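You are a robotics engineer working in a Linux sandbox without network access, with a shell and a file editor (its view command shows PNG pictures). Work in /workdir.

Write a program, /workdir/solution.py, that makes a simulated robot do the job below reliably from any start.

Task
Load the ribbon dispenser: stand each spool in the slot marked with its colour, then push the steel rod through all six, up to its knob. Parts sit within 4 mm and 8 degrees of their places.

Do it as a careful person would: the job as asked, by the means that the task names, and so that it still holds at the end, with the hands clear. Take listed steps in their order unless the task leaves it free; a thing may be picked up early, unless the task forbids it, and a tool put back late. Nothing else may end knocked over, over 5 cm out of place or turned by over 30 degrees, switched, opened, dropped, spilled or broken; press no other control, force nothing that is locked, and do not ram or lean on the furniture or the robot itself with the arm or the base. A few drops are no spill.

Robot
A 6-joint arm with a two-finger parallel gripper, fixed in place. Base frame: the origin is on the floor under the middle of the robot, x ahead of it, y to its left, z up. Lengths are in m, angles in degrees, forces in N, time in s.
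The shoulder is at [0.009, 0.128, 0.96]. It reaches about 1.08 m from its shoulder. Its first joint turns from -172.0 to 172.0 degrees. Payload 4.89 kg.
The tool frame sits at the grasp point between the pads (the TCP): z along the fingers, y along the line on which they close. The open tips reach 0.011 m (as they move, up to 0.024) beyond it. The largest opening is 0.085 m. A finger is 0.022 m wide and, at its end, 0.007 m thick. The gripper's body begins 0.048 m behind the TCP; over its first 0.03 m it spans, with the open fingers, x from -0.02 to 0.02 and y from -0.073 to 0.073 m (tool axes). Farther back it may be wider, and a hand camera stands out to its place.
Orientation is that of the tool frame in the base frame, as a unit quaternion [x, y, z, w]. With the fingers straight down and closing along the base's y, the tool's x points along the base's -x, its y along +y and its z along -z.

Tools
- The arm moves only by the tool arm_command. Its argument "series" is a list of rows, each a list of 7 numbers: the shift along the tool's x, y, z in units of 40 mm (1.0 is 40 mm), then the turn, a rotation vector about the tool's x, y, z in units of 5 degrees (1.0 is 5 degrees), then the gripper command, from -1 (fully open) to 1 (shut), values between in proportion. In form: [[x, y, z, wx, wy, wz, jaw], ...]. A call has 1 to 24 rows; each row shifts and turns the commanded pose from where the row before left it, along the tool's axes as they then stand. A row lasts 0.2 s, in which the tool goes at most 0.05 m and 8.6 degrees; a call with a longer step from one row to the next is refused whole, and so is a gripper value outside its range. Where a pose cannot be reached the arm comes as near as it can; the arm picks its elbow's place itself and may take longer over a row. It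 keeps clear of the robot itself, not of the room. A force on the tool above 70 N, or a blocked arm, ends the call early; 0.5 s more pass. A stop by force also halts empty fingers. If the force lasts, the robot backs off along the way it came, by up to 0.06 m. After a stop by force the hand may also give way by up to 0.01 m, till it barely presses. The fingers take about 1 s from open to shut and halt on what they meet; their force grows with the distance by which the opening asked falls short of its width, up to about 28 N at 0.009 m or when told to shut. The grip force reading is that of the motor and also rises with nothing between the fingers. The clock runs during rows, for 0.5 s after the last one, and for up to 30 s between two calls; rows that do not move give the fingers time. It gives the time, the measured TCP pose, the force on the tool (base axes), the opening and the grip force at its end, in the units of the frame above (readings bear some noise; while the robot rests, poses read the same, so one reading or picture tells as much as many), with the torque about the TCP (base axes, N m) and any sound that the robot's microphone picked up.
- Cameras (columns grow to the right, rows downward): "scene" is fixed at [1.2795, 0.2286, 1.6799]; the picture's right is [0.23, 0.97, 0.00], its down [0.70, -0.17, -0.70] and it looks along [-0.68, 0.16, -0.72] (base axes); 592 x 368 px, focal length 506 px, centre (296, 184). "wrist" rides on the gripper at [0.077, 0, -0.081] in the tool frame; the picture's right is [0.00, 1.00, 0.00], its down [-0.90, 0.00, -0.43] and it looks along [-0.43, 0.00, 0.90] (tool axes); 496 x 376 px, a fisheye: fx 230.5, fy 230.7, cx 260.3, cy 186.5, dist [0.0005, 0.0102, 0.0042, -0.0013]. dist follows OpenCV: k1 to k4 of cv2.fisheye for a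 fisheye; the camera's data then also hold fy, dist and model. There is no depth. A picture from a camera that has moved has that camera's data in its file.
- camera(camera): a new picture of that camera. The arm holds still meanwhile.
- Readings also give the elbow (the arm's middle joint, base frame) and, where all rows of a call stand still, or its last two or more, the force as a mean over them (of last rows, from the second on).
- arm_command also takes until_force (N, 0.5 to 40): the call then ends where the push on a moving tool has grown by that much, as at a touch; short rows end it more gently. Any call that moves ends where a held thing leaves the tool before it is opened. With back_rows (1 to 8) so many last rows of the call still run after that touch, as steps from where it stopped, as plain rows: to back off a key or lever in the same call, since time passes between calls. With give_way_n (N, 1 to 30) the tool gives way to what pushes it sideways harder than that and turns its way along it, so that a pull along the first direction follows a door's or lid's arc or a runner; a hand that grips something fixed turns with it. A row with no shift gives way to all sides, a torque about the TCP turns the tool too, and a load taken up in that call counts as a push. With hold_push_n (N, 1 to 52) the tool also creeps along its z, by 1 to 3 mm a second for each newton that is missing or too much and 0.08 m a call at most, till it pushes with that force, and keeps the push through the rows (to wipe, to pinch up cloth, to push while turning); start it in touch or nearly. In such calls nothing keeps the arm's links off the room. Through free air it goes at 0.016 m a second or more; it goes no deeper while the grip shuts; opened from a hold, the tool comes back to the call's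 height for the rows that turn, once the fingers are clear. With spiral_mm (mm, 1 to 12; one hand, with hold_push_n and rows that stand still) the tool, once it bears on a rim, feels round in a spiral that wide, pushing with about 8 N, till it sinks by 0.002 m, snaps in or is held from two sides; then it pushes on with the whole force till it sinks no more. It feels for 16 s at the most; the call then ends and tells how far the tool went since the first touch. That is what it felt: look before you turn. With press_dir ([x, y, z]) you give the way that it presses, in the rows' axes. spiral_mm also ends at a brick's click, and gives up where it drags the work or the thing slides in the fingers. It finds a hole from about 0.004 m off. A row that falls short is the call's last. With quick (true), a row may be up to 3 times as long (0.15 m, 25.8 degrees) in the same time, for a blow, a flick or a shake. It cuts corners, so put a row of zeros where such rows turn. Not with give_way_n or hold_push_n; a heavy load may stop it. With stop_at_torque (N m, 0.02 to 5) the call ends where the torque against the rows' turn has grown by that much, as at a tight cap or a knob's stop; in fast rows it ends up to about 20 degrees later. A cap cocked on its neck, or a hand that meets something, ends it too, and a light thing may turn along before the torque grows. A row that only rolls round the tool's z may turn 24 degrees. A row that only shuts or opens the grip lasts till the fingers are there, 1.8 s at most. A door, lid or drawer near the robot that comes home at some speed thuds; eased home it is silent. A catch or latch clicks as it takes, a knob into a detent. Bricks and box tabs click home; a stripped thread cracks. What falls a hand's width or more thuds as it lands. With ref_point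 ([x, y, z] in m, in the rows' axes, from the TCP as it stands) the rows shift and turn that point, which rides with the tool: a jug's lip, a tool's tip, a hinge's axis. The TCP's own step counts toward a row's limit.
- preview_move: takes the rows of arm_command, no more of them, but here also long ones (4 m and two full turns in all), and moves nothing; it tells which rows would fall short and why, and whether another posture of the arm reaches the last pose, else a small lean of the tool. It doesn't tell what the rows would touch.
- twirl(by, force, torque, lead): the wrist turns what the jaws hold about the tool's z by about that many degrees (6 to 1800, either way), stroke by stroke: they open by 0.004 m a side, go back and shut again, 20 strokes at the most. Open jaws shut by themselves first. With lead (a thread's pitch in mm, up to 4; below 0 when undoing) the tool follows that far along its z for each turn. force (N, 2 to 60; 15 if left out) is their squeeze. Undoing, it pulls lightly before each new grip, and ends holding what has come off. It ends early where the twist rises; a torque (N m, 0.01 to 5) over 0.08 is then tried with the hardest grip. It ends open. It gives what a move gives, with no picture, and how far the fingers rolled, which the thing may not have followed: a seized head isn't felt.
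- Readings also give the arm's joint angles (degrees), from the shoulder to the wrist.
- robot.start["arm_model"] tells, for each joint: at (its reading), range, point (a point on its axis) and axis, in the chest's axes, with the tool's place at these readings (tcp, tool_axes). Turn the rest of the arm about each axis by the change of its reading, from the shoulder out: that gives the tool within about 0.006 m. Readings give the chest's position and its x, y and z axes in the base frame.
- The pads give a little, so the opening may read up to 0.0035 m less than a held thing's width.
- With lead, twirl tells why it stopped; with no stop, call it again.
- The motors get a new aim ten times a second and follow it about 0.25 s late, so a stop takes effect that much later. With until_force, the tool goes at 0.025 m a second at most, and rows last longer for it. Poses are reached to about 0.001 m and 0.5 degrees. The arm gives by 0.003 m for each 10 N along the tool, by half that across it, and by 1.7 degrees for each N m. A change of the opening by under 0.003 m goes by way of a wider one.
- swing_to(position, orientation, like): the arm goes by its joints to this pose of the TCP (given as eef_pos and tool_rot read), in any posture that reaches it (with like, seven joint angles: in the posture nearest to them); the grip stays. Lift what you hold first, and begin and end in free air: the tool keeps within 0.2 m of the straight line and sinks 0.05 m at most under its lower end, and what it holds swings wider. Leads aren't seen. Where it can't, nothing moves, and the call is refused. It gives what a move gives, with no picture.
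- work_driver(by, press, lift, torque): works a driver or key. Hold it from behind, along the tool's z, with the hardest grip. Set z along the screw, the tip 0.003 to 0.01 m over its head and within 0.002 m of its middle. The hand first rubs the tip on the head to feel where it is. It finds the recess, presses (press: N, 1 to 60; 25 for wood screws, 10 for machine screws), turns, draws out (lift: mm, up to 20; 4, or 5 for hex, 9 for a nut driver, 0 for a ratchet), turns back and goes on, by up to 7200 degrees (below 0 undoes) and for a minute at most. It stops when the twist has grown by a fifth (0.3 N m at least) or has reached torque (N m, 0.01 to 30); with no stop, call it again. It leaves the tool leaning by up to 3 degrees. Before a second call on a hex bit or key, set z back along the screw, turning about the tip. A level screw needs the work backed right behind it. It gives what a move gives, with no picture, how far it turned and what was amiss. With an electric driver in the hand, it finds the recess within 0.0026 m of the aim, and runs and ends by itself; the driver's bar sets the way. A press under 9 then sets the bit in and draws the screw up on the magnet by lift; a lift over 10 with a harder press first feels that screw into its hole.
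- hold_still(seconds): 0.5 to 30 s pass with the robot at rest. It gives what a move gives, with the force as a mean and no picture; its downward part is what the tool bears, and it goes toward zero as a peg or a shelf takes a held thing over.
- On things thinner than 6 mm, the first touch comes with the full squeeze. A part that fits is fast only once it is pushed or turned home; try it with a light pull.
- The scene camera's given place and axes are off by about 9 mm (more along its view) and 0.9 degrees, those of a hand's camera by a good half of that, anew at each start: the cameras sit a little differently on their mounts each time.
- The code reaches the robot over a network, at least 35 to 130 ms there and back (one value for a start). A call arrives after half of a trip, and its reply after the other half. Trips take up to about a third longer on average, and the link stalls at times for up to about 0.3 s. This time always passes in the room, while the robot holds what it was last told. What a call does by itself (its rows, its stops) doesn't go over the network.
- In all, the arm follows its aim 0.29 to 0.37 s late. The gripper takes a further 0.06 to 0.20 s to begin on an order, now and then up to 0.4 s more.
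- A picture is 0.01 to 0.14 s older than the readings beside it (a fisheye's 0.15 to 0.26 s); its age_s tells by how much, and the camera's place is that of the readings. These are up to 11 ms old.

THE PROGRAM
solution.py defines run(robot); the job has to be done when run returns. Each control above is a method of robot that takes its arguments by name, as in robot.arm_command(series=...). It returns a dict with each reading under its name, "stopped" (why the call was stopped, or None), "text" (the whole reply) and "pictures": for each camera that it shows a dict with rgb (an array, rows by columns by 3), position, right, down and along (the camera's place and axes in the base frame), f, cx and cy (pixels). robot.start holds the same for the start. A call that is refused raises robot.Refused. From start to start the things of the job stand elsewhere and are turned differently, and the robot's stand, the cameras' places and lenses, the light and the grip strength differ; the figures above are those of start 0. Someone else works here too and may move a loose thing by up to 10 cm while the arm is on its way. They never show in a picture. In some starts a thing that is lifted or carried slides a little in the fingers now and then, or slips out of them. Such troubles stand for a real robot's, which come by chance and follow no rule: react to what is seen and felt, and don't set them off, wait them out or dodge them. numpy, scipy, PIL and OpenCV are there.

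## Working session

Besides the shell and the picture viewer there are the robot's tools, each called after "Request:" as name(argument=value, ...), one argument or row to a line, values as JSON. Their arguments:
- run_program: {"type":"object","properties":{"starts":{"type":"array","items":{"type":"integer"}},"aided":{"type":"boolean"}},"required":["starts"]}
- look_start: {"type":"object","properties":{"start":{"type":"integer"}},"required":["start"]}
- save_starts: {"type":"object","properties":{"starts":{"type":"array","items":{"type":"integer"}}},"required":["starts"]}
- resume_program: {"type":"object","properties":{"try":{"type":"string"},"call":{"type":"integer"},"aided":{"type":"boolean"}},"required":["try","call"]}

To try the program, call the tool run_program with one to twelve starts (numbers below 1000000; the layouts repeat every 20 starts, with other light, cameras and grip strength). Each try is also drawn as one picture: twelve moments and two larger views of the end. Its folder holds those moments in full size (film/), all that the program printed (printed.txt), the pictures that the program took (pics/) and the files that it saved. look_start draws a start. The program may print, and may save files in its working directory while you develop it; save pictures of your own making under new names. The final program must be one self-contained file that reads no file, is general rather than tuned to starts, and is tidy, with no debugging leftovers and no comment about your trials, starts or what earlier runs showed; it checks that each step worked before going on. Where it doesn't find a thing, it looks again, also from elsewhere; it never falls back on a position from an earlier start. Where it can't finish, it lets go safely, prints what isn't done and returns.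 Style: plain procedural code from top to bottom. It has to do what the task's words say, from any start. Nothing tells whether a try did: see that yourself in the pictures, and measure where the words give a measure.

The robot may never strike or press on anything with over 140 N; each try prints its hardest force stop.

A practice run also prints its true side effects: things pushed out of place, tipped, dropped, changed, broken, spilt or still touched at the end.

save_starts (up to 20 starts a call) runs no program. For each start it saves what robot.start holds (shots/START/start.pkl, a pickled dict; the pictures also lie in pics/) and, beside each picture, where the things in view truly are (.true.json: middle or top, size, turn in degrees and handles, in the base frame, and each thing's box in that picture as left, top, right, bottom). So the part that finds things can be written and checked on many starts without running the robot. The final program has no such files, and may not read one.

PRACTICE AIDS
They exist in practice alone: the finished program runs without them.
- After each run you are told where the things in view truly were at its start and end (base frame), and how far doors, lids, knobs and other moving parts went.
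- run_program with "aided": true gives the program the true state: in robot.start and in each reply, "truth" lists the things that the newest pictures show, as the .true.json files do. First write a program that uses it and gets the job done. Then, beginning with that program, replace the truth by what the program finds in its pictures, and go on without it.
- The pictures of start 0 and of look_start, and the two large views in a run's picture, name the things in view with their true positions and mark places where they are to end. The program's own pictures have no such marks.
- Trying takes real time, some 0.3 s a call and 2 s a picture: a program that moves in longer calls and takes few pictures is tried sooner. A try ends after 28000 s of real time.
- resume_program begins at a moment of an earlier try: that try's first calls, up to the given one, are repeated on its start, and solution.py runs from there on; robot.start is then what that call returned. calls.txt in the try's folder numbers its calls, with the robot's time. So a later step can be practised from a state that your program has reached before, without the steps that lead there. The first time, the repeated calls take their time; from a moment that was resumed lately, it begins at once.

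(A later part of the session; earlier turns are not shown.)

Request:
run_program(
  starts=[27,33,40,44,48,51],
  aided=true,
)

```text
start 27: the program ran to its end; ended at 549 s after 123 calls; force stops 0; side effects: none; picture: runs/019_start27/film.png
truly, at the start (base frame, m): ribbon dispenser middle [0.293, 0.598, 0.733], turned -1.0 degrees; red spool middle [0.508, 0.544, 0.736], turned -77.0 degrees; gold spool middle [0.559, 0.556, 0.736], turned -77.0 degrees; green spool middle [0.432, 0.527, 0.736], turned -77.0 degrees; pink spool middle [0.533, 0.55, 0.736], turned -77.0 degrees; blue spool middle [0.457, 0.532, 0.736], turned -77.0 degrees; white spool middle [0.483, 0.538, 0.736], turned -77.0 degrees; steel rod middle [0.288, 0.527, 0.725], turned -89.0 degrees
truly, at the end (base frame, m): ribbon dispenser middle [0.293, 0.598, 0.733], turned -1.0 degrees; red spool middle [0.506, 0.537, 0.736], turned -74.0 degrees; gold spool middle [0.556, 0.551, 0.736], turned -74.0 degrees; green spool middle [0.432, 0.514, 0.736], turned -74.0 degrees; pink spool middle [0.531, 0.544, 0.736], turned -74.0 degrees; blue spool middle [0.456, 0.521, 0.736], turned -74.0 degrees; white spool middle [0.427, 0.595, 0.715], turned -153.0 degrees; steel rod middle [0.288, 0.527, 0.725], turned -89.0 degrees; spool holder middle [0.494, 0.532, 0.714], turned 16.0 degrees; kitchen scale tare button middle [0.54, 0.694, 0.724], slid to -0.0 (shut 0.0, open 0.002); rod rest middle [0.287, 0.526, 0.716], turned 1.0 degrees; tally counter count key middle [0.294, 0.742, 0.755], slid to -0.0 (shut 0.0, open 0.005); tally counter middle [0.28, 0.73, 0.728], turned 180.0 degrees; tally counter clear key middle [0.26, 0.742, 0.755], slid to -0.0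 (shut 0.0, open 0.005); kitchen scale middle [0.485, 0.78, 0.714], turned 0.0 degrees; gold elastic cord middle [0.674, 0.752, 0.71]
truly, parts that move: tally counter count key slides from 0 (shut) to 5 (open) mm: -0 at the start, -0 to -0 on the way, -0 at the end; tally counter clear key slides from 0 (shut) to 5 (open) mm: -0 at the start, -0 to -0 on the way, -0 at the end; kitchen scale tare button slides from 0 (shut) to 2 (open) mm: -0 at the start, -0 to -0 on the way, -0 at the end
Not done (the white spool could not be put into its slot). Not in place: red spool, gold spool, green spool, pink spool, blue spool, white spool, rod.

start 33: the program ran to its end; ended at 721 s after 200 calls; force stops 0; side effects: none; picture: runs/019_start33/film.png
truly, at the start (base frame, m): ribbon dispenser middle [0.402, 0.482, 0.733], turned 28.0 degrees; red spool middle [0.69, 0.449, 0.736], turned -91.0 degrees; gold spool middle [0.742, 0.448, 0.736], turned -91.0 degrees; green spool middle [0.612, 0.45, 0.736], turned -91.0 degrees; pink spool middle [0.716, 0.448, 0.736], turned -91.0 degrees; blue spool middle [0.638, 0.449, 0.736], turned -91.0 degrees; white spool middle [0.664, 0.449, 0.736], turned -91.0 degrees; steel rod middle [0.384, 0.358, 0.725], turned -98.0 degrees; tally counter clear key middle [0.36, 0.642, 0.755], slid to -0.0 (shut 0.0, open 0.005); tally counter count key middle [0.394, 0.642, 0.755], slid to -0.0 (shut 0.0, open 0.005); tally counter middle [0.38, 0.63, 0.728], turned 180.0 degrees; small dish middle [0.38, 0.76, 0.718], turned 180.0 degrees; marker cap middle [0.37, 0.86, 0.714], turned 150.0 degrees
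truly, at the end (base frame, m): ribbon dispenser middle [0.402, 0.482, 0.733], turned 28.0 degrees; red spool middle [0.346, 0.451, 0.746], turned 118.0 degrees; gold spool middle [0.369, 0.464, 0.746], turned 118.0 degrees; green spool middle [0.391, 0.477, 0.746], turned -62.0 degrees; pink spool middle [0.414, 0.487, 0.746], turned 119.0 degrees; blue spool middle [0.437, 0.501, 0.746], turned -62.0 degrees; white spool middle [0.459, 0.512, 0.746], turned -62.0 degrees; steel rod middle [0.485, 0.516, 0.766], turned -136.0 degrees; kitchen scale middle [0.585, 0.68, 0.714], turned 0.0 degrees; kitchen scale tare button middle [0.64, 0.594, 0.724], slid to -0.0 (shut 0.0, open 0.002); ribbon bow middle [0.777, 0.684, 0.713], turned 175.0 degrees; tied ribbon middle [0.779, 0.7, 0.713], its own corners [[0.771, 0.68, 0.716], [0.784, 0.693, 0.712], [0.823, 0.764, 0.709], [0.771, 0.68, 0.713]], 100% lying open; gold elastic cord middle [0.774, 0.652, 0.71]; toy axle middle [0.621, 0.855, 0.71], turned 180.0 degrees; toy car chassis middle [0.6, 0.855, 0.711], turned 180.0 degrees; toy axle middle [0.579, 0.855, 0.71], turned 180.0 degrees
truly, parts that move: tally counter clear key slides from 0 (shut) to 5 (open) mm: -0 at the start, -0 to -0 on the way, -0 at the end; tally counter count key slides from 0 (shut) to 5 (open) mm: -0 at the start, -0 to -0 on the way, -0 at the end; kitchen scale tare button slides from 0 (shut) to 2 (open) mm: -0 at the start, -0 to -0 on the way, -0 at the end
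Not done (the rod was not found). Not in place: rod.

start 40: the program ran to its end; ended at 666 s after 202 calls; force stops 0; side effects: none; picture: runs/019_start40/film.png
truly, at the start (base frame, m): ribbon dispenser middle [0.428, 0.534, 0.733], turned 165.0 degrees; red spool middle [0.726, 0.473, 0.736], turned -67.0 degrees; gold spool middle [0.774, 0.493, 0.736], turned -67.0 degrees; green spool middle [0.654, 0.442, 0.736], turned -67.0 degrees; pink spool middle [0.75, 0.483, 0.736], turned -67.0 degrees; blue spool middle [0.678, 0.453, 0.736], turned -67.0 degrees; white spool middle [0.702, 0.463, 0.736], turned -67.0 degrees; steel rod middle [0.464, 0.385, 0.725], turned -90.0 degrees
truly, at the end (base frame, m): ribbon dispenser middle [0.429, 0.533, 0.733], turned 166.0 degrees; red spool middle [0.493, 0.517, 0.746], turned -104.0 degrees; gold spool middle [0.468, 0.523, 0.746], turned -104.0 degrees; green spool middle [0.442, 0.53, 0.746], turned -104.0 degrees; pink spool middle [0.416, 0.537, 0.746], turned -104.0 degrees; blue spool middle [0.392, 0.543, 0.746], turned -104.0 degrees; white spool middle [0.366, 0.549, 0.746], turned 76.0 degrees; steel rod middle [0.416, 0.536, 0.745], turned -104.0 degrees; tally counter clear key middle [0.41, 0.692, 0.755], slid to -0.0 (shut 0.0, open 0.005); tally counter count key middle [0.444, 0.692, 0.755], slid to -0.0 (shut 0.0, open 0.005); tally counter middle [0.43, 0.68, 0.728], turned 180.0 degrees; rod rest middle [0.463, 0.384, 0.716], turned 0.0 degrees; small dish middle [0.43, 0.81, 0.718], turned 180.0 degrees; kitchen scale middle [0.635, 0.73, 0.714], turned 0.0 degrees; marker cap middle [0.42, 0.91, 0.714], turned 150.0 degrees; kitchen scale tare button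 middle [0.69, 0.644, 0.724], slid to -0.0 (shut 0.0, open 0.002)
truly, parts that move: tally counter count key slides from 0 (shut) to 5 (open) mm: -0 at the start, -0 to -0 on the way, -0 at the end; kitchen scale tare button slides from 0 (shut) to 2 (open) mm: -0 at the start, -0 to -0 on the way, -0 at the end; tally counter clear key slides from 0 (shut) to 5 (open) mm: -0 at the start, -0 to -0 on the way, -0 at the end
Done: six spools stand in their slots and the rod is in up to its knob.

start 44: the program ran to its end; ended at 558 s after 181 calls; force stops 0; side effects: none; picture: runs/019_start44/film.png
truly, at the start (base frame, m): ribbon dispenser middle [0.537, 0.525, 0.733], turned 2.0 degrees; red spool middle [0.713, 0.42, 0.736], turned -100.0 degrees; gold spool middle [0.765, 0.411, 0.736], turned -100.0 degrees; green spool middle [0.637, 0.434, 0.736], turned -100.0 degrees; pink spool middle [0.739, 0.415, 0.736], turned -100.0 degrees; blue spool middle [0.662, 0.429, 0.736], turned -100.0 degrees; white spool middle [0.688, 0.425, 0.736], turned -100.0 degrees; steel rod middle [0.45, 0.417, 0.725], turned -103.0 degrees; rod rest middle [0.449, 0.417, 0.716], turned -13.0 degrees; spool holder middle [0.701, 0.421, 0.714], turned -10.0 degrees; tally counter clear key middle [0.41, 0.692, 0.755], slid to -0.0 (shut 0.0, open 0.005); tally counter count key middle [0.444, 0.692, 0.755], slid to -0.0 (shut 0.0, open 0.005); tally counter middle [0.43, 0.68, 0.728], turned 180.0 degrees
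truly, at the end (base frame, m): ribbon dispenser middle [0.535, 0.525, 0.733], turned 2.0 degrees; red spool middle [0.469, 0.523, 0.746], turned -88.0 degrees; gold spool middle [0.495, 0.525, 0.746], turned -88.0 degrees; green spool middle [0.521, 0.525, 0.746], turned -88.0 degrees; pink spool middle [0.547, 0.526, 0.746], turned -88.0 degrees; blue spool middle [0.573, 0.527, 0.746], turned -88.0 degrees; white spool middle [0.599, 0.527, 0.746], turned -88.0 degrees; steel rod middle [0.548, 0.526, 0.745], turned -88.0 degrees; kitchen scale tare button middle [0.69, 0.644, 0.724], slid to -0.0 (shut 0.0, open 0.002); spool holder middle [0.701, 0.422, 0.714], turned -10.0 degrees; kitchen scale middle [0.635, 0.73, 0.714], turned 0.0 degrees; tally counter count key middle [0.444, 0.692, 0.755], slid to -0.0 (shut 0.0, open 0.005); rod rest middle [0.449, 0.417, 0.716], turned -13.0 degrees; tally counter middle [0.43, 0.68, 0.728], turned 180.0 degrees; tally counter clear key middle [0.41, 0.692, 0.755], slid to -0.0 (shut 0.0, open 0.005); tied ribbon middle [0.829, 0.75, 0.713], its own corners [[0.821, 0.73, 0.716], [0.834, 0.743, 0.712], [0.873, 0.814, 0.709], [0.821, 0.73, 0.713]], 100% lying open
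truly, parts that move: tally counter clear key slides from 0 (shut) to 5 (open) mm: -0 at the start, -0 to -0 on the way, -0 at the end; tally counter count key slides from 0 (shut) to 5 (open) mm: -0 at the start, -0 to -0 on the way, -0 at the end; kitchen scale tare button slides from 0 (shut) to 2 (open) mm: -0 at the start, -0 to -0 on the way, -0 at the end
Done: six spools stand in their slots and the rod is in up to its knob.

start 48: the program ran to its end; ended at 743 s after 234 calls; force stops 0; side effects: none; picture: runs/019_start48/film.png
truly, at the start (base frame, m): ribbon dispenser middle [0.294, 0.516, 0.733], turned 11.0 degrees; red spool middle [0.536, 0.505, 0.736], turned -96.0 degrees; gold spool middle [0.587, 0.5, 0.736], turned -96.0 degrees; green spool middle [0.458, 0.514, 0.736], turned -96.0 degrees; pink spool middle [0.562, 0.503, 0.736], turned -96.0 degrees; blue spool middle [0.484, 0.511, 0.736], turned -96.0 degrees; white spool middle [0.51, 0.508, 0.736], turned -96.0 degrees; steel rod middle [0.276, 0.414, 0.725], turned -94.0 degrees
truly, at the end (base frame, m): ribbon dispenser middle [0.29, 0.516, 0.733], turned 11.0 degrees; red spool middle [0.226, 0.504, 0.746], turned -79.0 degrees; gold spool middle [0.252, 0.509, 0.746], turned -79.0 degrees; green spool middle [0.278, 0.514, 0.746], turned -79.0 degrees; pink spool middle [0.304, 0.519, 0.746], turned 101.0 degrees; blue spool middle [0.328, 0.524, 0.746], turned -79.0 degrees; white spool middle [0.355, 0.527, 0.746], turned -79.0 degrees; steel rod middle [0.304, 0.518, 0.745], turned -79.0 degrees; tally counter count key middle [0.294, 0.692, 0.755], slid to -0.0 (shut 0.0, open 0.005); tally counter clear key middle [0.26, 0.692,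 0.755], slid to -0.0 (shut 0.0, open 0.005); tally counter middle [0.28, 0.68, 0.728], turned 180.0 degrees; spool holder middle [0.529, 0.507, 0.714], turned -6.0 degrees; kitchen scale tare button middle [0.54, 0.644, 0.724], slid to -0.0 (shut 0.0, open 0.002); rod rest middle [0.275, 0.414, 0.716], turned -4.0 degrees; kitchen scale middle [0.485, 0.73, 0.714], turned 0.0 degrees; small dish middle [0.28, 0.81, 0.718], turned 180.0 degrees
truly, parts that move: kitchen scale tare button slides from 0 (shut) to 2 (open) mm: -0 at the start, -0 to -0 on the way, -0 at the end; tally counter count key slides from 0 (shut) to 5 (open) mm: -0 at the start, -0 to -0 on the way, -0 at the end; tally counter clear key slides from 0 (shut) to 5 (open) mm: -0 at the start, -0 to -0 on the way, -0 at the end
Done: six spools stand in their slots and the rod is in up to its knob.

start 51: the program ran to its end; ended at 578 s after 132 calls; force stops 0; side effects: rib white on the floor; picture: runs/019_start51/film.png
truly, at the start (base frame, m): ribbon dispenser middle [0.319, 0.72, 0.733], turned 7.0 degrees; red spool middle [0.589, 0.603, 0.736], turned -115.0 degrees; gold spool middle [0.636, 0.582, 0.736], turned -115.0 degrees; green spool middle [0.518, 0.636, 0.736], turned -115.0 degrees; pink spool middle [0.613, 0.593, 0.736], turned -115.0 degrees; blue spool middle [0.542, 0.625, 0.736], turned -115.0 degrees; white spool middle [0.565, 0.614, 0.736], turned -115.0 degrees; steel rod middle [0.334, 0.617, 0.725], turned -73.0 degrees
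truly, at the end (base frame, m): ribbon dispenser middle [0.319, 0.72, 0.733], turned 7.0 degrees; red spool middle [0.589, 0.604, 0.736], turned -115.0 degrees; gold spool middle [0.636, 0.582, 0.736], turned -115.0 degrees; green spool middle [0.518, 0.637, 0.736], turned -115.0 degrees; pink spool middle [0.613, 0.593, 0.736], turned -115.0 degrees; blue spool middle [0.542, 0.626, 0.736], turned -115.0 degrees; steel rod middle [0.334, 0.617, 0.725], turned -73.0 degrees; spool holder middle [0.577, 0.609, 0.714], turned -25.0 degrees; kitchen scale tare button middle [0.59, 0.794, 0.724], slid to -0.0 (shut 0.0, open 0.002); gold elastic cord middle [0.725, 0.852, 0.71]; kitchen scale middle [0.535, 0.88, 0.714], turned 0.0 degrees; ribbon bow middle [0.727, 0.885, 0.713], turned 175.0 degrees; tied ribbon middle [0.729, 0.9, 0.713], its own corners [[0.721, 0.88, 0.716], [0.734, 0.893, 0.712], [0.773, 0.964, 0.709], [0.721, 0.88, 0.713]], 100% lying open; tied ribbon middle [0.819, 0.882, 0.714], its own corners [[0.827, 0.903, 0.716], [0.814, 0.89, 0.712], [0.783, 0.819, 0.709], [0.827, 0.903, 0.713]], 100% lying open; bow tray middle [0.82, 0.895, 0.722], turned -178.0 degrees; ribbon bow middle [0.82, 0.899, 0.713], turned -4.0 degrees
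truly, parts that move: kitchen scale tare button slides from 0 (shut) to 2 (open) mm: -0 at the start, -0 to -0 on the way, -0 at the end; tally counter clear key slides from 0 (shut) to 5 (open) mm: -0 at the start, -0 to -0 on the way, -0 at the end; tally counter count key slides from 0 (shut) to 5 (open) mm: -0 at the start, -0 to -0 on the way, -0 at the end
Not done (the white spool was not found). Not in place: red spool, gold spool, green spool, pink spool, blue spool, white spool, rod.
```

```bash
cd /workdir; c(){ sed 's/ \[[a-z_<]*\] ->/ ->/; s/  */ /g; s/ tool .*//; s/STOP stopped.*/STOP/; s/({}, {})).*//; s/move<//' | cut -c1-105; }; grep 'FAKE\|find_loose(\|choose_hand\|lower<grip.*STOP\|set_opening<grip' runs/019_start27/out.txt | c | sed -n '3,24p'; echo; grep 'FAKE\|find_loose(\|TRUE white\|stand_on_table(\|held thing' runs/019_start51/out.txt | c; echo; grep 'TRUE steel\|PIC' runs/019_start33/out.txt | c | tail -32 | sed 's/look<look_at<//' | tr '\n' ';'
```

```text
FAKE DROP STOP s travel<carry_spool 5 11
 find_loose(white) -> (<[427.6 595.5 714.7] -131.6 -89.6>, 
 choose_hand() -> (<[421.1 598.4 725.2] -23.1 51.9>, <[427.6 595.5 714.7] 48.4 89.6>) 0.3s 
t113.8 lower<grip n24 [421.1 598.3 756.4] err[-0. -0.1 31.2] F[0.7, 0.4, -0.4] gap69.5 STOP
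t114.6 set_opening<grip<grasp_spool n1 [421.1 598.3 756.5] err F[0.01, -0.03, 0.4] gap69.5 
 find_loose(white) -> (<[427.8 595.4 714.9] -122.5 -89.8>, 
 choose_hand() -> (<[427.8 602.5 720.4] -90.5 52.2>, <[427.8 595.4 714.9] 57.5 89.8>) 0.4s 
t164.3 lower<grip n24 [428. 601.9 772.5] err[ 0.2 -0.6 52.1] F[0.9, -0.3, 1.2] gap69.5 STOP
t165.2 set_opening<grip<grasp_spool n1 [428. 602. 772.6] err F[0.01, -0.34, 2.02] gap69.5 
 find_loose(white) -> (<[427.7 595.4 714.5] -152.1 -89.9>, 
 choose_hand() -> (<[420.6 594.9 725. ] 4.4 51.9>, <[427.7 595.4 714.5] 27.9 89.9>) 0.4s 
t219.0 lower<grip n24 [421.1 595.5 752.5] err[ 0.5 0.6 27.5] F[0.1, 1.0, 1.6] gap69.5 STOP
t219.9 set_opening<grip<grasp_spool n1 [421. 595.5 752.6] err F[0.48, -0.16, 0.37] gap69.0 
 find_loose(white) -> (<[427.6 595.4 715. ] -98.2 -89.8>, 
 choose_hand() -> (<[427.6 602.5 725.6] -90.2 52.2>, <[427.6 595.4 715. ] 81.8 89.8>) 0.4s 
t273.1 lower<grip n24 [427.6 602.3 772.8] err[-0. -0.2 47.2] F[-0.1, -0.3, 1.1] gap69.6 STOP
t273.9 set_opening<grip<grasp_spool n1 [427.7 602.5 772.9] err F[-0.09, -0.41, 0.63] gap69.6 
 find_loose(white) -> (<[427.7 595.4 715. ] -108.7 -89.7>, 
 choose_hand() -> (<[421.5 599. 725.5] -29.4 52.0>, <[427.7 595.4 715. ] 71.3 89.7>) 0.5s 
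t327.4 lower<grip n24 [421.8 599.8 757.7] err[ 0.3 0.8 32.2] F[0.1, -0.2, -0.5] gap69.6 STOP
t328.2 set_opening<grip<grasp_spool n1 [421.8 599.7 757.7] err F[-0.25, -0.04, -0.28] gap69.6 
 find_loose(white) -> (<[427.6 595.4 714.4] -105.0 -89.8>, 

 TRUE white spool [0.565, 0.614, 0.736] -115.0 90
FAKE DROP STOP s travel<carry_spool 9 14
t74.4 travel<carry_spool n14 [384.4 727.1 820.3] err[ 0.9 -1.2 -0. ] F[0.22, 0.09, -0.06] gap0.2 STOP
 TRUE white spool [0.363, 0.717, 0.744] -2.0 0
 find_loose(white) -> (<[363.6 716.7 743.4] -84.9 89.3>, 
 TRUE white spool [0.357, 0.684, 0.847] -94.0 52
 TRUE white spool [0.325, 0.716, 0.846] 176.0 52
FAKE DROP STOP s travel<lower 5 13
t146.7 travel<lower n13 [415.9 602.9 828. ] err[-23.9 30.3 7.7] F[-0.08, 0.11, 0.14] gap0.0 STOP
 stand_on_table() -> None 0.4s 
 TRUE white spool [0.194, -1.119, 0.027] -94.0 90

PIC 40 find_loose;PIC 41 find_loose;PIC 42 find_loose;PIC 43 find_loose;PIC 44 find_loose;PIC 45 find_loose;PIC 46 overviews;PIC 47 find_loose;PIC 48 find_loose;PIC 49 find_loose;PIC 50 find_loose;PIC 51 find_loose;PIC 52 find_loose;PIC 53 overviews;PIC 54 find_loose;PIC 55 find_loose;PIC 56 find_loose;PIC 57 find_loose;PIC 58 overviews;PIC 59 find_loose;PIC 60 find_loose;PIC 61 find_loose;PIC 62 find_loose;PIC 63 find_loose;PIC 64 find_loose;PIC 65 overviews;PIC 66 find_loose;PIC 67 find_loose;PIC 68 find_loose;PIC 69 find_loose;PIC 70 find_loose;PIC 71 find_loose;
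```

```bash
cd /workdir && ls . src dev runs | head -120 && wc -l src/* && cat dev/build.sh
```

```text
.:
__pycache__
dev
pics
runs
shots
solution.py
src
start0

dev:
build.sh
drops.py
ed.py
events.sh
fitgeo.py
geo.py
last.sh
lib.py
mont.py
mv.py
resume.py
show.sh
tail.py

runs:
005_start0
005_start1
005_start10
005_start11
005_start2
005_start3
005_start4
005_start5
005_start6
005_start7
005_start8
005_start9
012_start1
012_start15
012_start4
012_start6
013_start10
013_start11
013_start3
013_start4
013_start6
013_start7
014_start0
014_start2
014_start3
014_start5
014_start7
014_start8
015_start7
016_start12
016_start13
016_start14
016_start16
016_start17
016_start18
016_start19
016_start9
017_start21
017_start23
017_start27
017_start32
017_start35
017_start38
018_start23
018_start27
018_start29
018_start33
018_start36
019_start27
019_start33
019_start40
019_start44
019_start48
019_start51

src:
1_head.py
2_vision.py
3_motion.py
4_find.py
5_spools.py
6_rod.py
7_run.py
  250 src/1_head.py
  273 src/2_vision.py
  132 src/3_motion.py
  219 src/4_find.py
  146 src/5_spools.py
  157 src/6_rod.py
   49 src/7_run.py
 1226 total
#!/bin/bash
# usage: build.sh [final|dev] [extra file]
cd /workdir; cat src/*.py > solution.py
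if [ "$1" != final ]; then cat dev/tail.py $2 >> solution.py; fi
python -m py_compile solution.py && wc -l solution.py
```

```bash
cd /workdir && cat src/1_head.py src/2_vision.py
```

```text
"""Load the ribbon dispenser: six spools into their marked slots, then the rod through them.

Things are located by fitting simple solid models to the wrist camera's pictures.
A pose is (origin, axes); the x axis of each thing runs along the rod's direction.
"""
import cv2
import numpy as np
from scipy.optimize import least_squares, linear_sum_assignment
from scipy.spatial.transform import Rotation

UP = np.array([0.0, 0.0, 1.0])
COLOURS = ("red", "gold", "green", "pink", "blue", "white")

# Hue, tolerance of the hue, least and greatest saturation.
TINTS = {
    "red": (357, 16, 0.55, 2.0), "gold": (44.5, 10, 0.45, 2.0), "green": (135, 26, 0.38, 2.0),
    "pink": (342, 20, 0.20, 0.58), "blue": (228, 20, 0.40, 2.0), "wood": (25.5, 11, 0.28, 2.0),
    "table": (182, 30, 0.07, 0.45),
}
TABLE_RGB = np.array([0.87, 1.06, 1.07], np.float32)

# Sizes of the things, in m. The table's height is measured anew along with the camera's mount.
NOMINAL_TABLE_HEIGHT = 0.705
SLOT_PITCH = 0.026
PLATE_X = 0.0895
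AXIS_HEIGHT = 0.041
SPOOL_RADIUS = 0.027
SPOOL_HALF_WIDTH = 0.010
HOLDER_AXIS_HEIGHT = 0.031
ROD_REACH = 0.188
KNOB_REACH = 0.013
KNOB_WIDTH = 0.0195
ROD_IN_REST = (np.array([0.090, 0.0, 0.020]), np.eye(3))

# How far beyond the TCP the things are held, and the TCP's height over the table on its ways.
SPOOL_DEPTH = 0.009
ROD_DEPTH = 0.014
CARRY_HEIGHT = 0.115

# The openings with which the fingers come to a thing and leave it.
SPOOL_OPENING = 0.069
ROD_OPENING = 0.029

# The least soundness of a fit at which a thing counts as seen.
SOUND = {"dispenser": 0.35, "holder": 0.3, "rest": 0.4, "spool": 0.25, "rod": 0.35}
# The least share of its edges that a loose thing must show.
LEAST_SUPPORT = 0.62
STANDS = ("dispenser", "holder", "rest")

# The arm: upper arm and forearm together, then the offsets of the wrist and the length of the hand.
ARM_LENGTH = 0.817
WRIST_OFFSETS = (0.134, 0.100)
HAND_LENGTH = 0.242

# The wrist camera's nominal mount in the tool frame.
CAMERA_PLACE = np.array([0.077, 0.0, -0.0815])
CAMERA_AXES = np.array([[0, 1, 0], [-0.9026, 0, -0.4305], [-0.4305, 0, 0.9026]]).T

state = {}


class Unfinished(Exception):
    """The job cannot be carried on."""


# ---------------------------------------------------------------- geometry

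def turn(axis, degrees):
    return Rotation.from_euler(axis, degrees, degrees=True).as_matrix()


def unit(v):
    return v / (np.linalg.norm(v, axis=-1, keepdims=True) + 1e-12)


def ramp(value, low, high):
    return np.clip((value - low) / (high - low), 0, 1)


def wrap(degrees, middle, period):
    return (degrees - middle + period / 2) % period - period / 2 + middle


def heading(pose):
    return np.degrees(np.arctan2(pose[1][1, 0], pose[1][0, 0]))


def slope(pose):
    return np.degrees(np.arcsin(np.clip(pose[1][2, 0], -1, 1)))


def point(pose, x, y, z):
    return pose[0] + pose[1] @ np.array([x, y, z], float)


def shifted(pose, x, y, z):
    return point(pose, x, y, z), pose[1]


def turned(pose, axis, degrees):
    return pose[0], pose[1] @ turn(axis, degrees)


def raised(pose, height):
    return pose[0] + height * UP, pose[1]


def compose(outer, inner):
    return outer[0] + outer[1] @ inner[0], outer[1] @ inner[1]


def relative(outer, pose):
    return outer[1].T @ (pose[0] - outer[0]), outer[1].T @ pose[1]


def nudged(pose, change):
    """The pose shifted (m) and turned (degrees) along its own axes."""
    return compose(pose, (change[:3], Rotation.from_rotvec(change[3:6], degrees=True).as_matrix()))


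def difference(pose, other):
    """The change that nudges the pose onto the other."""
    shift, axes = relative(pose, other)
    return np.r_[shift, Rotation.from_matrix(axes).as_rotvec(degrees=True)]


# ---------------------------------------------------------------- solid models

def box(tint, centre, half):
    return {"round": False, "tint": tint, "pose": (np.array(centre, float), np.eye(3)), "half": np.array(half)}


def cylinder(tint, x, half_length, radius):
    return {**box(tint, (x, 0, 0), (half_length, radius, radius)), "round": True}


def placed(solids, pose, tint=None):
    return [{**s, "pose": compose(pose, s["pose"]), "tint": tint or s["tint"]} for s in solids]


def slot_x(slot):
    return (slot - 2.5) * SLOT_PITCH


def dispenser_model(labels=()):
    """Origin on the table; the labels lie on the -y side, the entry hole at the +x end."""
    solids = [box("wood", (side * (PLATE_X - 0.0043), 0, 0.028), (0.0043, 0.034, 0.028)) for side in (-1, 1)]
    solids.append(box("wood", (0, 0, 0.0128), (0.081, 0.0339, 0.0128)))
    solids.append(box("white" if labels else "label", (0, -0.0303, 0.0129), (0.0782, 0.0037, 0.0129)))
    for slot, colour in enumerate(labels):
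        if colour != "white":
            solids.append(box(colour, (slot_x(slot), -0.0302, 0.0259), (0.0111, 0.0032, 0.0001)))
            solids.append(box(colour, (slot_x(slot), -0.0341, 0.016), (0.0111, 0.0001, 0.006)))
    return solids


def spool_model(colour):
    solids = [cylinder("white", side * 0.0093, 0.0007, SPOOL_RADIUS) for side in (-1, 1)]
    solids += [cylinder(colour, 0, 0.0086, 0.0255), cylinder("bore", 0, 0.01015, 0.007)]
    if colour == "white":
        return solids + [cylinder("white face", side * 0.01, 0.00005, SPOOL_RADIUS) for side in (-1, 1)]
    return solids + [cylinder(colour, 0, 0.01005, 0.0237), cylinder("white", 0, 0.0101, 0.0112)]


def holder_model():
    return [box("grey", (0, 0, 0.0075), (0.080, 0.034, 0.0075))]


def rest_model():
    posts = [box("wood", (x, y, 0.011), (0.006, 0.0047, 0.011)) for x in (-0.053, 0.053) for y in (-0.0092, 0.0092)]
    return [box("wood", (0, 0, 0.004), (0.060, 0.014, 0.004))] + posts


def spool_hull():
    return [cylinder("hidden", 0, SPOOL_HALF_WIDTH + 0.002, SPOOL_RADIUS + 0.001)]


def rod_model():
    """Origin where the knob is gripped; the tip points along -x."""
    return [cylinder("grey", -0.097, 0.085, 0.004), cylinder("grey", -0.185, 0.003, 0.0022),
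            cylinder("black", -0.002, 0.010, 0.0098), cylinder("black", 0.009, 0.001, 0.006)]


def tip_reach(gap):
    """How far the finger tips stand beyond the TCP at this opening."""
    return np.interp(gap, (0, 0.02, 0.04, 0.054, 0.07, 0.085), (0.024, 0.0235, 0.0215, 0.0185, 0.0155, 0.011))


def hand_model(gap):
    tip = tip_reach(gap)
    solids = [box("hidden", (0, 0, -0.063), (0.02, 0.073, 0.015))]
    for side in (-1, 1):
        solids.append(box("hidden", (0, side * (gap / 2 + 0.004), tip - 0.019), (0.012, 0.005, 0.02)))
        solids.append(box("hidden", (0, side * (gap / 2 + 0.015), tip - 0.055), (0.018, 0.022, 0.02)))
    return solids


def cast(origin, rays, solids):
    """For each ray, the distance to the first solid and that solid's tint."""
    nearest = np.full(len(rays), np.inf)
    index = np.full(len(rays), len(solids))
    for i, solid in enumerate(solids):
        centre, axes = solid["pose"]
        o, d, half = (origin - centre) @ axes, rays @ axes + 1e-12, solid["half"]
        a, b = (-half - o) / d, (half - o) / d
        enter, leave = np.minimum(a, b).max(1), np.maximum(a, b).min(1)
        if solid["round"]:
            square = d[:, 1] ** 2 + d[:, 2] ** 2
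            middle = -(d[:, 1:] @ o[1:]) / square
            span = np.sqrt(np.maximum(middle ** 2 - (o[1:] @ o[1:] - half[1] ** 2) / square, 0))
            enter, leave = np.maximum(enter, middle - span), np.minimum(leave, middle + span)
        hit = (enter < leave) & (enter > 0) & (enter < nearest)
        nearest[hit], index[hit] = enter[hit], i
    return nearest, np.array([s["tint"] for s in solids] + ["table"])[index]


def distances(points, solids):
    """For each point, about how far it is from the nearest solid; below 0 inside one."""
    nearest = np.full(len(points), np.inf)
    for solid in solids:
        local = np.abs((points - solid["pose"][0]) @ solid["pose"][1])
        if solid["round"]:
            local[:, 1] = np.hypot(local[:, 1], local[:, 2])
        nearest = np.minimum(nearest, (local - solid["half"]).max(1))
    return nearest


def outline(solid, eye, spacing):
    """Points and tangents along a solid's edges and its contour as seen from the eye."""
    centre, axes = solid["pose"]
    half = solid["half"]
    points, tangents, lines = [], [], []
    if solid["round"]:
        angle = np.linspace(0, 2 * np.pi, max(8, int(2 * np.pi * half[1] / spacing)), endpoint=False)
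        for side in (-1, 1):
            points.append(np.c_[np.full_like(angle, side), np.cos(angle), np.sin(angle)] * half)
            tangents.append(np.c_[0 * angle, -np.sin(angle), np.cos(angle)])
            o = (eye - centre) @ axes
            graze = np.arctan2(o[2], o[1]) + side * np.arccos(min(1, half[1] / (np.hypot(o[1], o[2]) + 1e-9)))
            lines.append((0, np.array([0, np.cos(graze), np.sin(graze)])))
    else:
        lines = [(k, np.roll([0, a, b], k)) for k in range(3) for a in (-1, 1) for b in (-1, 1) if half[k] > 0.001]
    for k, middle in lines:
        count = max(2, int(2 * half[k] / spacing))
        along = (np.arange(count) + 0.5) / count * 2 - 1
        points.append((middle + along[:, None] * np.eye(3)[k]) * half)
        tangents.append(np.tile(np.eye(3)[k], (count, 1)))
    return centre + np.vstack(points) @ axes.T, np.vstack(tangents) @ axes.T


# ---------------------------------------------------------------- pictures

def balanced(rgb):
    """The picture without its colour cast, as told by the table top."""
    shares = (rgb + 1) / (rgb.mean(-1, keepdims=True) + 1)
    table = (np.linalg.norm(shares - TABLE_RGB, axis=-1) < 0.11) & (rgb.mean(-1) > 50)
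    return rgb * TABLE_RGB / np.median(shares[table], axis=0) if table.mean() > 0.05 else rgb


def tint_maps(rgb):
    """For each tint, how well each pixel matches it, from 0 to 1."""
    hue, saturation, value = cv2.split(cv2.cvtColor((rgb + 3) / 258, cv2.COLOR_RGB2HSV))
    maps = {}
    for name, (middle, width, least, most) in TINTS.items():
        maps[name] = (ramp(np.abs(wrap(hue - middle, 0, 360)), 1.25 * width, 0.75 * width)
                      * ramp(saturation, 0.75 * least, 1.25 * least) * ramp(saturation, most + 0.08, most - 0.08))
    weight = cv2.blur(maps["table"], (121, 121)) + 0.01
    overall = (value * maps["table"]).sum() / (maps["table"].sum() + 1)
    shade = value * weight / (cv2.blur(value * maps["table"], (121, 121)) + 0.01 * overall + 1e-6)
    grey = ramp(saturation, 0.30, 0.18) * (1 - maps["table"])
    maps["black"] = ramp(shade, 0.55, 0.3) * ramp(saturation, 0.45, 0.3)
    maps["white"] = maps["white face"] = grey * ramp(shade, 0.45, 1.0)
    maps["grey"] = grey * ramp(shade, 0.2, 0.4)
    maps["table"] = maps["table"] * ramp(shade, 0.2, 0.4)
    maps["label"] = np.minimum(sum(maps[colour] for colour in COLOURS if colour != "white"), 1)
    maps["bore"] = 0 * grey
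    return {name: image.astype(np.float32) for name, image in maps.items()}


def make_view(picture, reading):
    axes = np.array([picture["right"], picture["down"], picture["along"]]).T @ CAMERA_AXES.T
    rgb = balanced(cv2.GaussianBlur(picture["rgb"].astype(np.float32), (0, 0), 0.7))
    light = cv2.GaussianBlur(100 * (picture["rgb"].astype(np.float32) / 100) ** 2.2, (0, 0), 0.7)
    return {"rgb": rgb, "light": light, "maps": tint_maps(rgb), "gap": reading["finger_gap"],
            "tool": (np.array(reading["eef_pos"]), Rotation.from_matrix(axes).as_matrix()),
            "focal": np.array([picture["f"], picture["fy"]]),
            "centre": np.array([picture["cx"], picture["cy"]]), "dist": np.array(picture["dist"])}


def camera_pose(view, mount=None):
    return compose(view["tool"], nudged((CAMERA_PLACE, CAMERA_AXES), state["mount"] if mount is None else mount))


def project(view, points, mount=None):
    eye, axes = camera_pose(view, mount)
    local = (points - eye) @ axes
    radius = np.hypot(local[..., 0], local[..., 1]) + 1e-12
    angle = np.minimum(np.arctan2(radius, local[..., 2]), 1.6)
    bent = angle * np.polyval([*view["dist"][::-1], 1], angle ** 2)
    return view["centre"] + view["focal"] * local[..., :2] * (bent / radius)[..., None]


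def in_frame(view, pixels):
    size = np.array(view["rgb"].shape[1::-1])
    inside = ((pixels > 2) & (pixels < size - 3)).all(-1)
    return inside & (np.linalg.norm((pixels - view["centre"]) / view["focal"], axis=-1) < 1.08)


def sample(image, pixels):
    """The image's values at a two-dimensional array of pixels."""
    return cv2.remap(image, pixels.astype(np.float32), None, cv2.INTER_LINEAR)


def visible(view, points, others=()):
    eye = camera_pose(view)[0]
    depth, _ = cast(eye, unit(points - eye), placed(hand_model(view["gap"]), view["tool"]) + list(others))
    return in_frame(view, project(view, points)) & (depth > np.linalg.norm(points - eye, axis=1) - 0.001)


def borders(view, solids, others, offsets, spacing=4):
    """Where the view should show one tint next to another, so many pixels to either side of an edge.

    Gives the points on the edges, the steps to one side, and the tints on that side and the other.
    """
    eye = camera_pose(view)[0]
    pixel = np.linalg.norm(solids[0]["pose"][0] - eye) / view["focal"][0]
    points, tangents = map(np.vstack, zip(*[outline(s, eye, spacing * pixel) for s in solids]))
    keep = visible(view, points, solids + list(others))
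    points, tangents = points[keep], tangents[keep]
    step = unit(np.cross(tangents, points - eye)) * np.linalg.norm(points - eye, axis=1)[:, None] / view["focal"][0]
    points, step = np.tile(points, (len(offsets), 1)), np.vstack([step * offset for offset in offsets])
    scene = solids + list(others) + placed(hand_model(view["gap"]), view["tool"])
    left, right = (cast(eye, unit(points + side * step - eye), scene)[1] for side in (1, -1))
    keep = (left != right) & (left != "hidden") & (right != "hidden")
    keep &= in_frame(view, project(view, points + step)) & in_frame(view, project(view, points - step))
    return points[keep], step[keep], left[keep], right[keep]


def contrast(view, at_left, at_right, left, right):
    """How well pairs of pixels (one row for each border) show the expected tints, up to 1."""
    a, b = sample(view["rgb"], at_left), sample(view["rgb"], at_right)
    result = 0.25 * ramp(np.abs(a - b).sum(-1) / ((a + b).sum(-1) + 40), 0.01, 0.12)
    for tint in set(left) | set(right):
        sign = (left == tint).astype(float) - (right == tint)
        rows = sign != 0
        image = view["maps"][tint]
        result[rows] += 0.375 * sign[rows, None] * (sample(image, at_left[rows]) - sample(image, at_right[rows]))
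    return result


def rate(views, model, pose, others=(), changes=np.zeros((1, 6)), offsets=(1.5, 3)):
    """How well the model fits the views after each of these changes of its pose."""
    turns = Rotation.from_rotvec(changes[:, 3:], degrees=True).as_matrix()
    turns = pose[1] @ turns @ pose[1].T
    shifts = pose[0] + changes[:, :3] @ pose[1].T
    total, count = np.zeros(len(changes)), 10
    for view in views:
        found = borders(view, placed(model, pose), others, offsets)
        points, step, left, right = (part[::1 + len(found[0]) // 400] for part in found)
        if len(points):
            sides = [project(view, np.tensordot(points + side * step - pose[0], turns, (1, 2)) + shifts)
                     for side in (1, -1)]
            total += contrast(view, *sides, left, right).sum(0)
            count += len(points)
    return total / count


def search(views, model, pose, spread, others=()):
    """The best fitting pose within about this spread (m and degrees along the pose's axes), and its rating."""
    random = np.random.default_rng(0)
    for scale, count, offsets in ((1, 600, (3, 7)), (0.5, 300, (2, 5)), (0.25, 200, (1.5, 3)), (0.12, 200, (1.5, 3))):
        changes = random.uniform(-1, 1, (count, 6)) * spread * scale
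        changes[0] = 0
        ratings = rate(views, model, pose, others, changes, offsets)
        pose = nudged(pose, changes[ratings.argmax()])
    return pose, ratings.max()


def match_edges(view, solids, others, reach):
    """Pairs the model's edges with edges in the picture: points, their pixels, and the edges' normals."""
    points, step, left, right = borders(view, solids, others, (0.4,), spacing=3)
    if not len(points):
        return np.zeros((0, 3)), np.zeros((0, 2)), np.zeros((0, 2))
    pixels = project(view, points)
    normals = unit(project(view, points + step) - pixels)
    across = np.arange(-reach, reach + 0.01, 0.125)
    line, n = pixels[:, None] + across[:, None] * normals[:, None], normals[:, None]
    rise = sum(sample(view["light"], line + k * n) - sample(view["light"], line - k * n) for k in (0.3, 0.6, 0.9))
    rise = np.linalg.norm(rise, axis=-1)
    merit = rise * contrast(view, line + 1.2 * n, line - 1.2 * n, left, right)
    merit[:, 1:-1] *= (rise[:, 1:-1] >= rise[:, :-2]) & (rise[:, 1:-1] >= rise[:, 2:])
    merit[:, [0, -1]] = 0
    keep = merit.max(1) > 0.5
    return points[keep], line[np.arange(len(line)), merit.argmax(1)][keep], normals[keep]


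def refine(views, model, pose, spread, others=(), reaches=(3, 2, 2)):
    """The pose that lays the model's edges on those in the views; spread says how far it may be off."""
    spread, amount = np.array(spread), np.zeros(6)
    for reach in reaches:
        current = nudged(pose, amount * spread)
        matches = [match_edges(view, placed(model, current), others, reach) for view in views]

        def errors(x):
            origin, axes = nudged(pose, x * spread)
            return np.concatenate([0.4 * x] + [
                ((project(view, (points - current[0]) @ current[1] @ axes.T + origin) - pixels) * normals).sum(1)
                for view, (points, pixels, normals) in zip(views, matches)])

        amount = least_squares(errors, amount, loss="cauchy", f_scale=reach / 4, max_nfev=25).x
    return nudged(pose, amount * spread)


def fit_mount(views, model, poses):
    """Fits the camera's mount and one pose of the model to views that each have a pose of their own."""
    spread = np.array([0.02, 0.02, 0.02, 0, 0, 10, 0.008, 0.008, 0.008, 1, 1, 1])
    pose, amount = poses[0], np.r_[np.zeros(6), state["mount"] / spread[6:]]
    for reach in (3, 3, 2, 2):
        matches = [match_edges(view, placed(model, own), (), reach) for view, own in zip(views, poses)]

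        def errors(x):
            origin, axes = nudged(pose, x[:6] * spread[:6])
            return np.concatenate([0.4 * x] + [
                ((project(view, (points - own[0]) @ own[1] @ axes.T + origin, x[6:] * spread[6:]) - pixels)
                 * normals).sum(1) for view, own, (points, pixels, normals) in zip(views, poses, matches)])

        fit = least_squares(errors, amount, loss="soft_l1" if reach > 2 else "cauchy", f_scale=0.5, max_nfev=40)
        amount = fit.x
        state["mount"] = amount[6:] * spread[6:]
        poses = [nudged(pose, amount[:6] * spread[:6])] * len(views)
    return poses[0], np.median(np.abs(fit.fun))


def soundness(views, model, pose, others=()):
    """The poorer of the ratings of the model's lengthwise and crosswise edges."""
    sums, counts = np.zeros(2), np.full(2, 4)
    for view in views:
        points, step, left, right = borders(view, placed(model, pose), others, (1.5, 3))
        if len(points):
            values = contrast(view, *(project(view, points + s * step)[:, None] for s in (1, -1)), left, right)
            crosswise = (np.abs(unit(step) @ pose[1][:, 0]) > 0.4).astype(int)
            sums += np.bincount(crosswise, values[:, 0], 2)
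            counts += np.bincount(crosswise, minlength=2)
    return (sums / counts).min()


def support(view, model, pose, others=()):
    """The share of the model's edges along which the view has an edge too, whatever its tints."""
    points, step, _, _ = borders(view, placed(model, pose), others, (1,), spacing=3)
    if not len(points):
        return 0.0
    pixels, image = project(view, points), np.log(view["rgb"] + 10)
    normals = unit(project(view, points + step) - pixels)[:, None]
    line = pixels[:, None] + np.linspace(-1, 1, 5)[:, None] * normals
    across, along = (np.linalg.norm(sample(image, line + way) - sample(image, line - way), axis=-1)
                     for way in (normals, normals[..., ::-1] * (1, -1)))
    return (ramp(across, 0.04, 0.12) * ramp(across / (along + 1e-4), 2, 4)).max(1).sum() / (len(points) + 10)


def coverage(views, model, pose, tint, others=()):
    """How much of the model's surface of this tint shows that tint; small if little of it is in sight."""
    solids = placed(model, pose)
    body = next(solid for solid in solids if solid["tint"] == tint and solid["half"][0] > 0.005)
    points = body["pose"][0] + np.random.default_rng(2).uniform(-0.8, 0.8, (200, 3)) * body["half"] @ pose[1].T
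    total, count = 0, 15
    for view in views:
        eye = camera_pose(view)[0]
        depth, tints = cast(eye, unit(points - eye), solids)
        tinted = np.char.startswith(tints, tint)
        surface = eye + unit(points - eye)[tinted] * depth[tinted, None]
        surface = surface[visible(view, surface, others)]
        if len(surface):
            total += sample(view["maps"][tint], project(view, surface)[None]).sum()
            count += len(surface)
    return total / count


def patches(view, tints, height, size, count):
    """The places at this height where the view shows the clearest patches of these tints and about this size."""
    cell = 0.004
    line = np.arange(-0.55, 0.55, cell)
    eye = camera_pose(view)[0]
    grid = np.stack(np.broadcast_arrays(eye[0] + line[:, None], eye[1] + line, height), -1)
    pixels = project(view, grid)
    shown = sum(sample(view["maps"][tint], pixels) for tint in tints)
    shown *= visible(view, grid.reshape(-1, 3)).reshape(shown.shape)
    disc = cv2.getStructuringElement(cv2.MORPH_ELLIPSE, (int(1.6 * size / cell) | 1,) * 2)
    wide = cv2.morphologyEx(cv2.dilate(shown, np.ones((3, 3))), cv2.MORPH_OPEN, disc)
    blurs = [cv2.GaussianBlur(np.maximum(shown - wide, 0), (0, 0), k * size / cell) for k in (0.4, 1.0)]
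    on_table = ramp(cv2.blur(sample(view["maps"]["table"], pixels), (55, 55)), 0.05, 0.2)
    strength = (blurs[0] - 0.8 * blurs[1]) * on_table
    peaks = (strength == cv2.dilate(strength, np.ones((7, 7)))) & (strength > 0.015)
    return grid[peaks][np.argsort(-strength[peaks])][:count]


def best_fit(views, model, guesses, spread, others=()):
    """Tries the model around each guess; gives the best pose and its soundness."""
    changes = np.random.default_rng(1).uniform(-1, 1, (150, 6)) * spread
    changes[0] = 0
    rough = []
    for guess in guesses:
        ratings = rate(views, model, guess, others, changes, (2, 5))
        rough.append((ratings.max(), nudged(guess, changes[ratings.argmax()])))
    rough.sort(key=lambda entry: -entry[0])
    fits = [search(views, model, pose, 0.7 * np.array(spread), others) for _, pose in rough[:5]]
    if not fits:
        return None, 0.0
    pose = max(fits, key=lambda fit: fit[1])[0]
    return pose, soundness(views, model, pose, others)


def read_colours(view, pose, y, z):
    """The colours at six slots' places on a thing, and how clearly the faintest one but white shows."""
    votes = np.zeros((6, len(COLOURS)))
    for slot in range(6):
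        points = np.array([point(pose, slot_x(slot) + x, y + dy, z)
                           for x in np.linspace(-0.005, 0.005, 5) for dy in (-0.001, 0.001)])
        pixels, seen = project(view, points)[None], visible(view, points)
        votes[slot] = [np.mean(sample(view["maps"][colour], pixels)[0] * seen) for colour in COLOURS]
    order = linear_sum_assignment(-votes)[1]
    return [COLOURS[i] for i in order], min(votes[slot, i] for slot, i in enumerate(order) if COLOURS[i] != "white")
```

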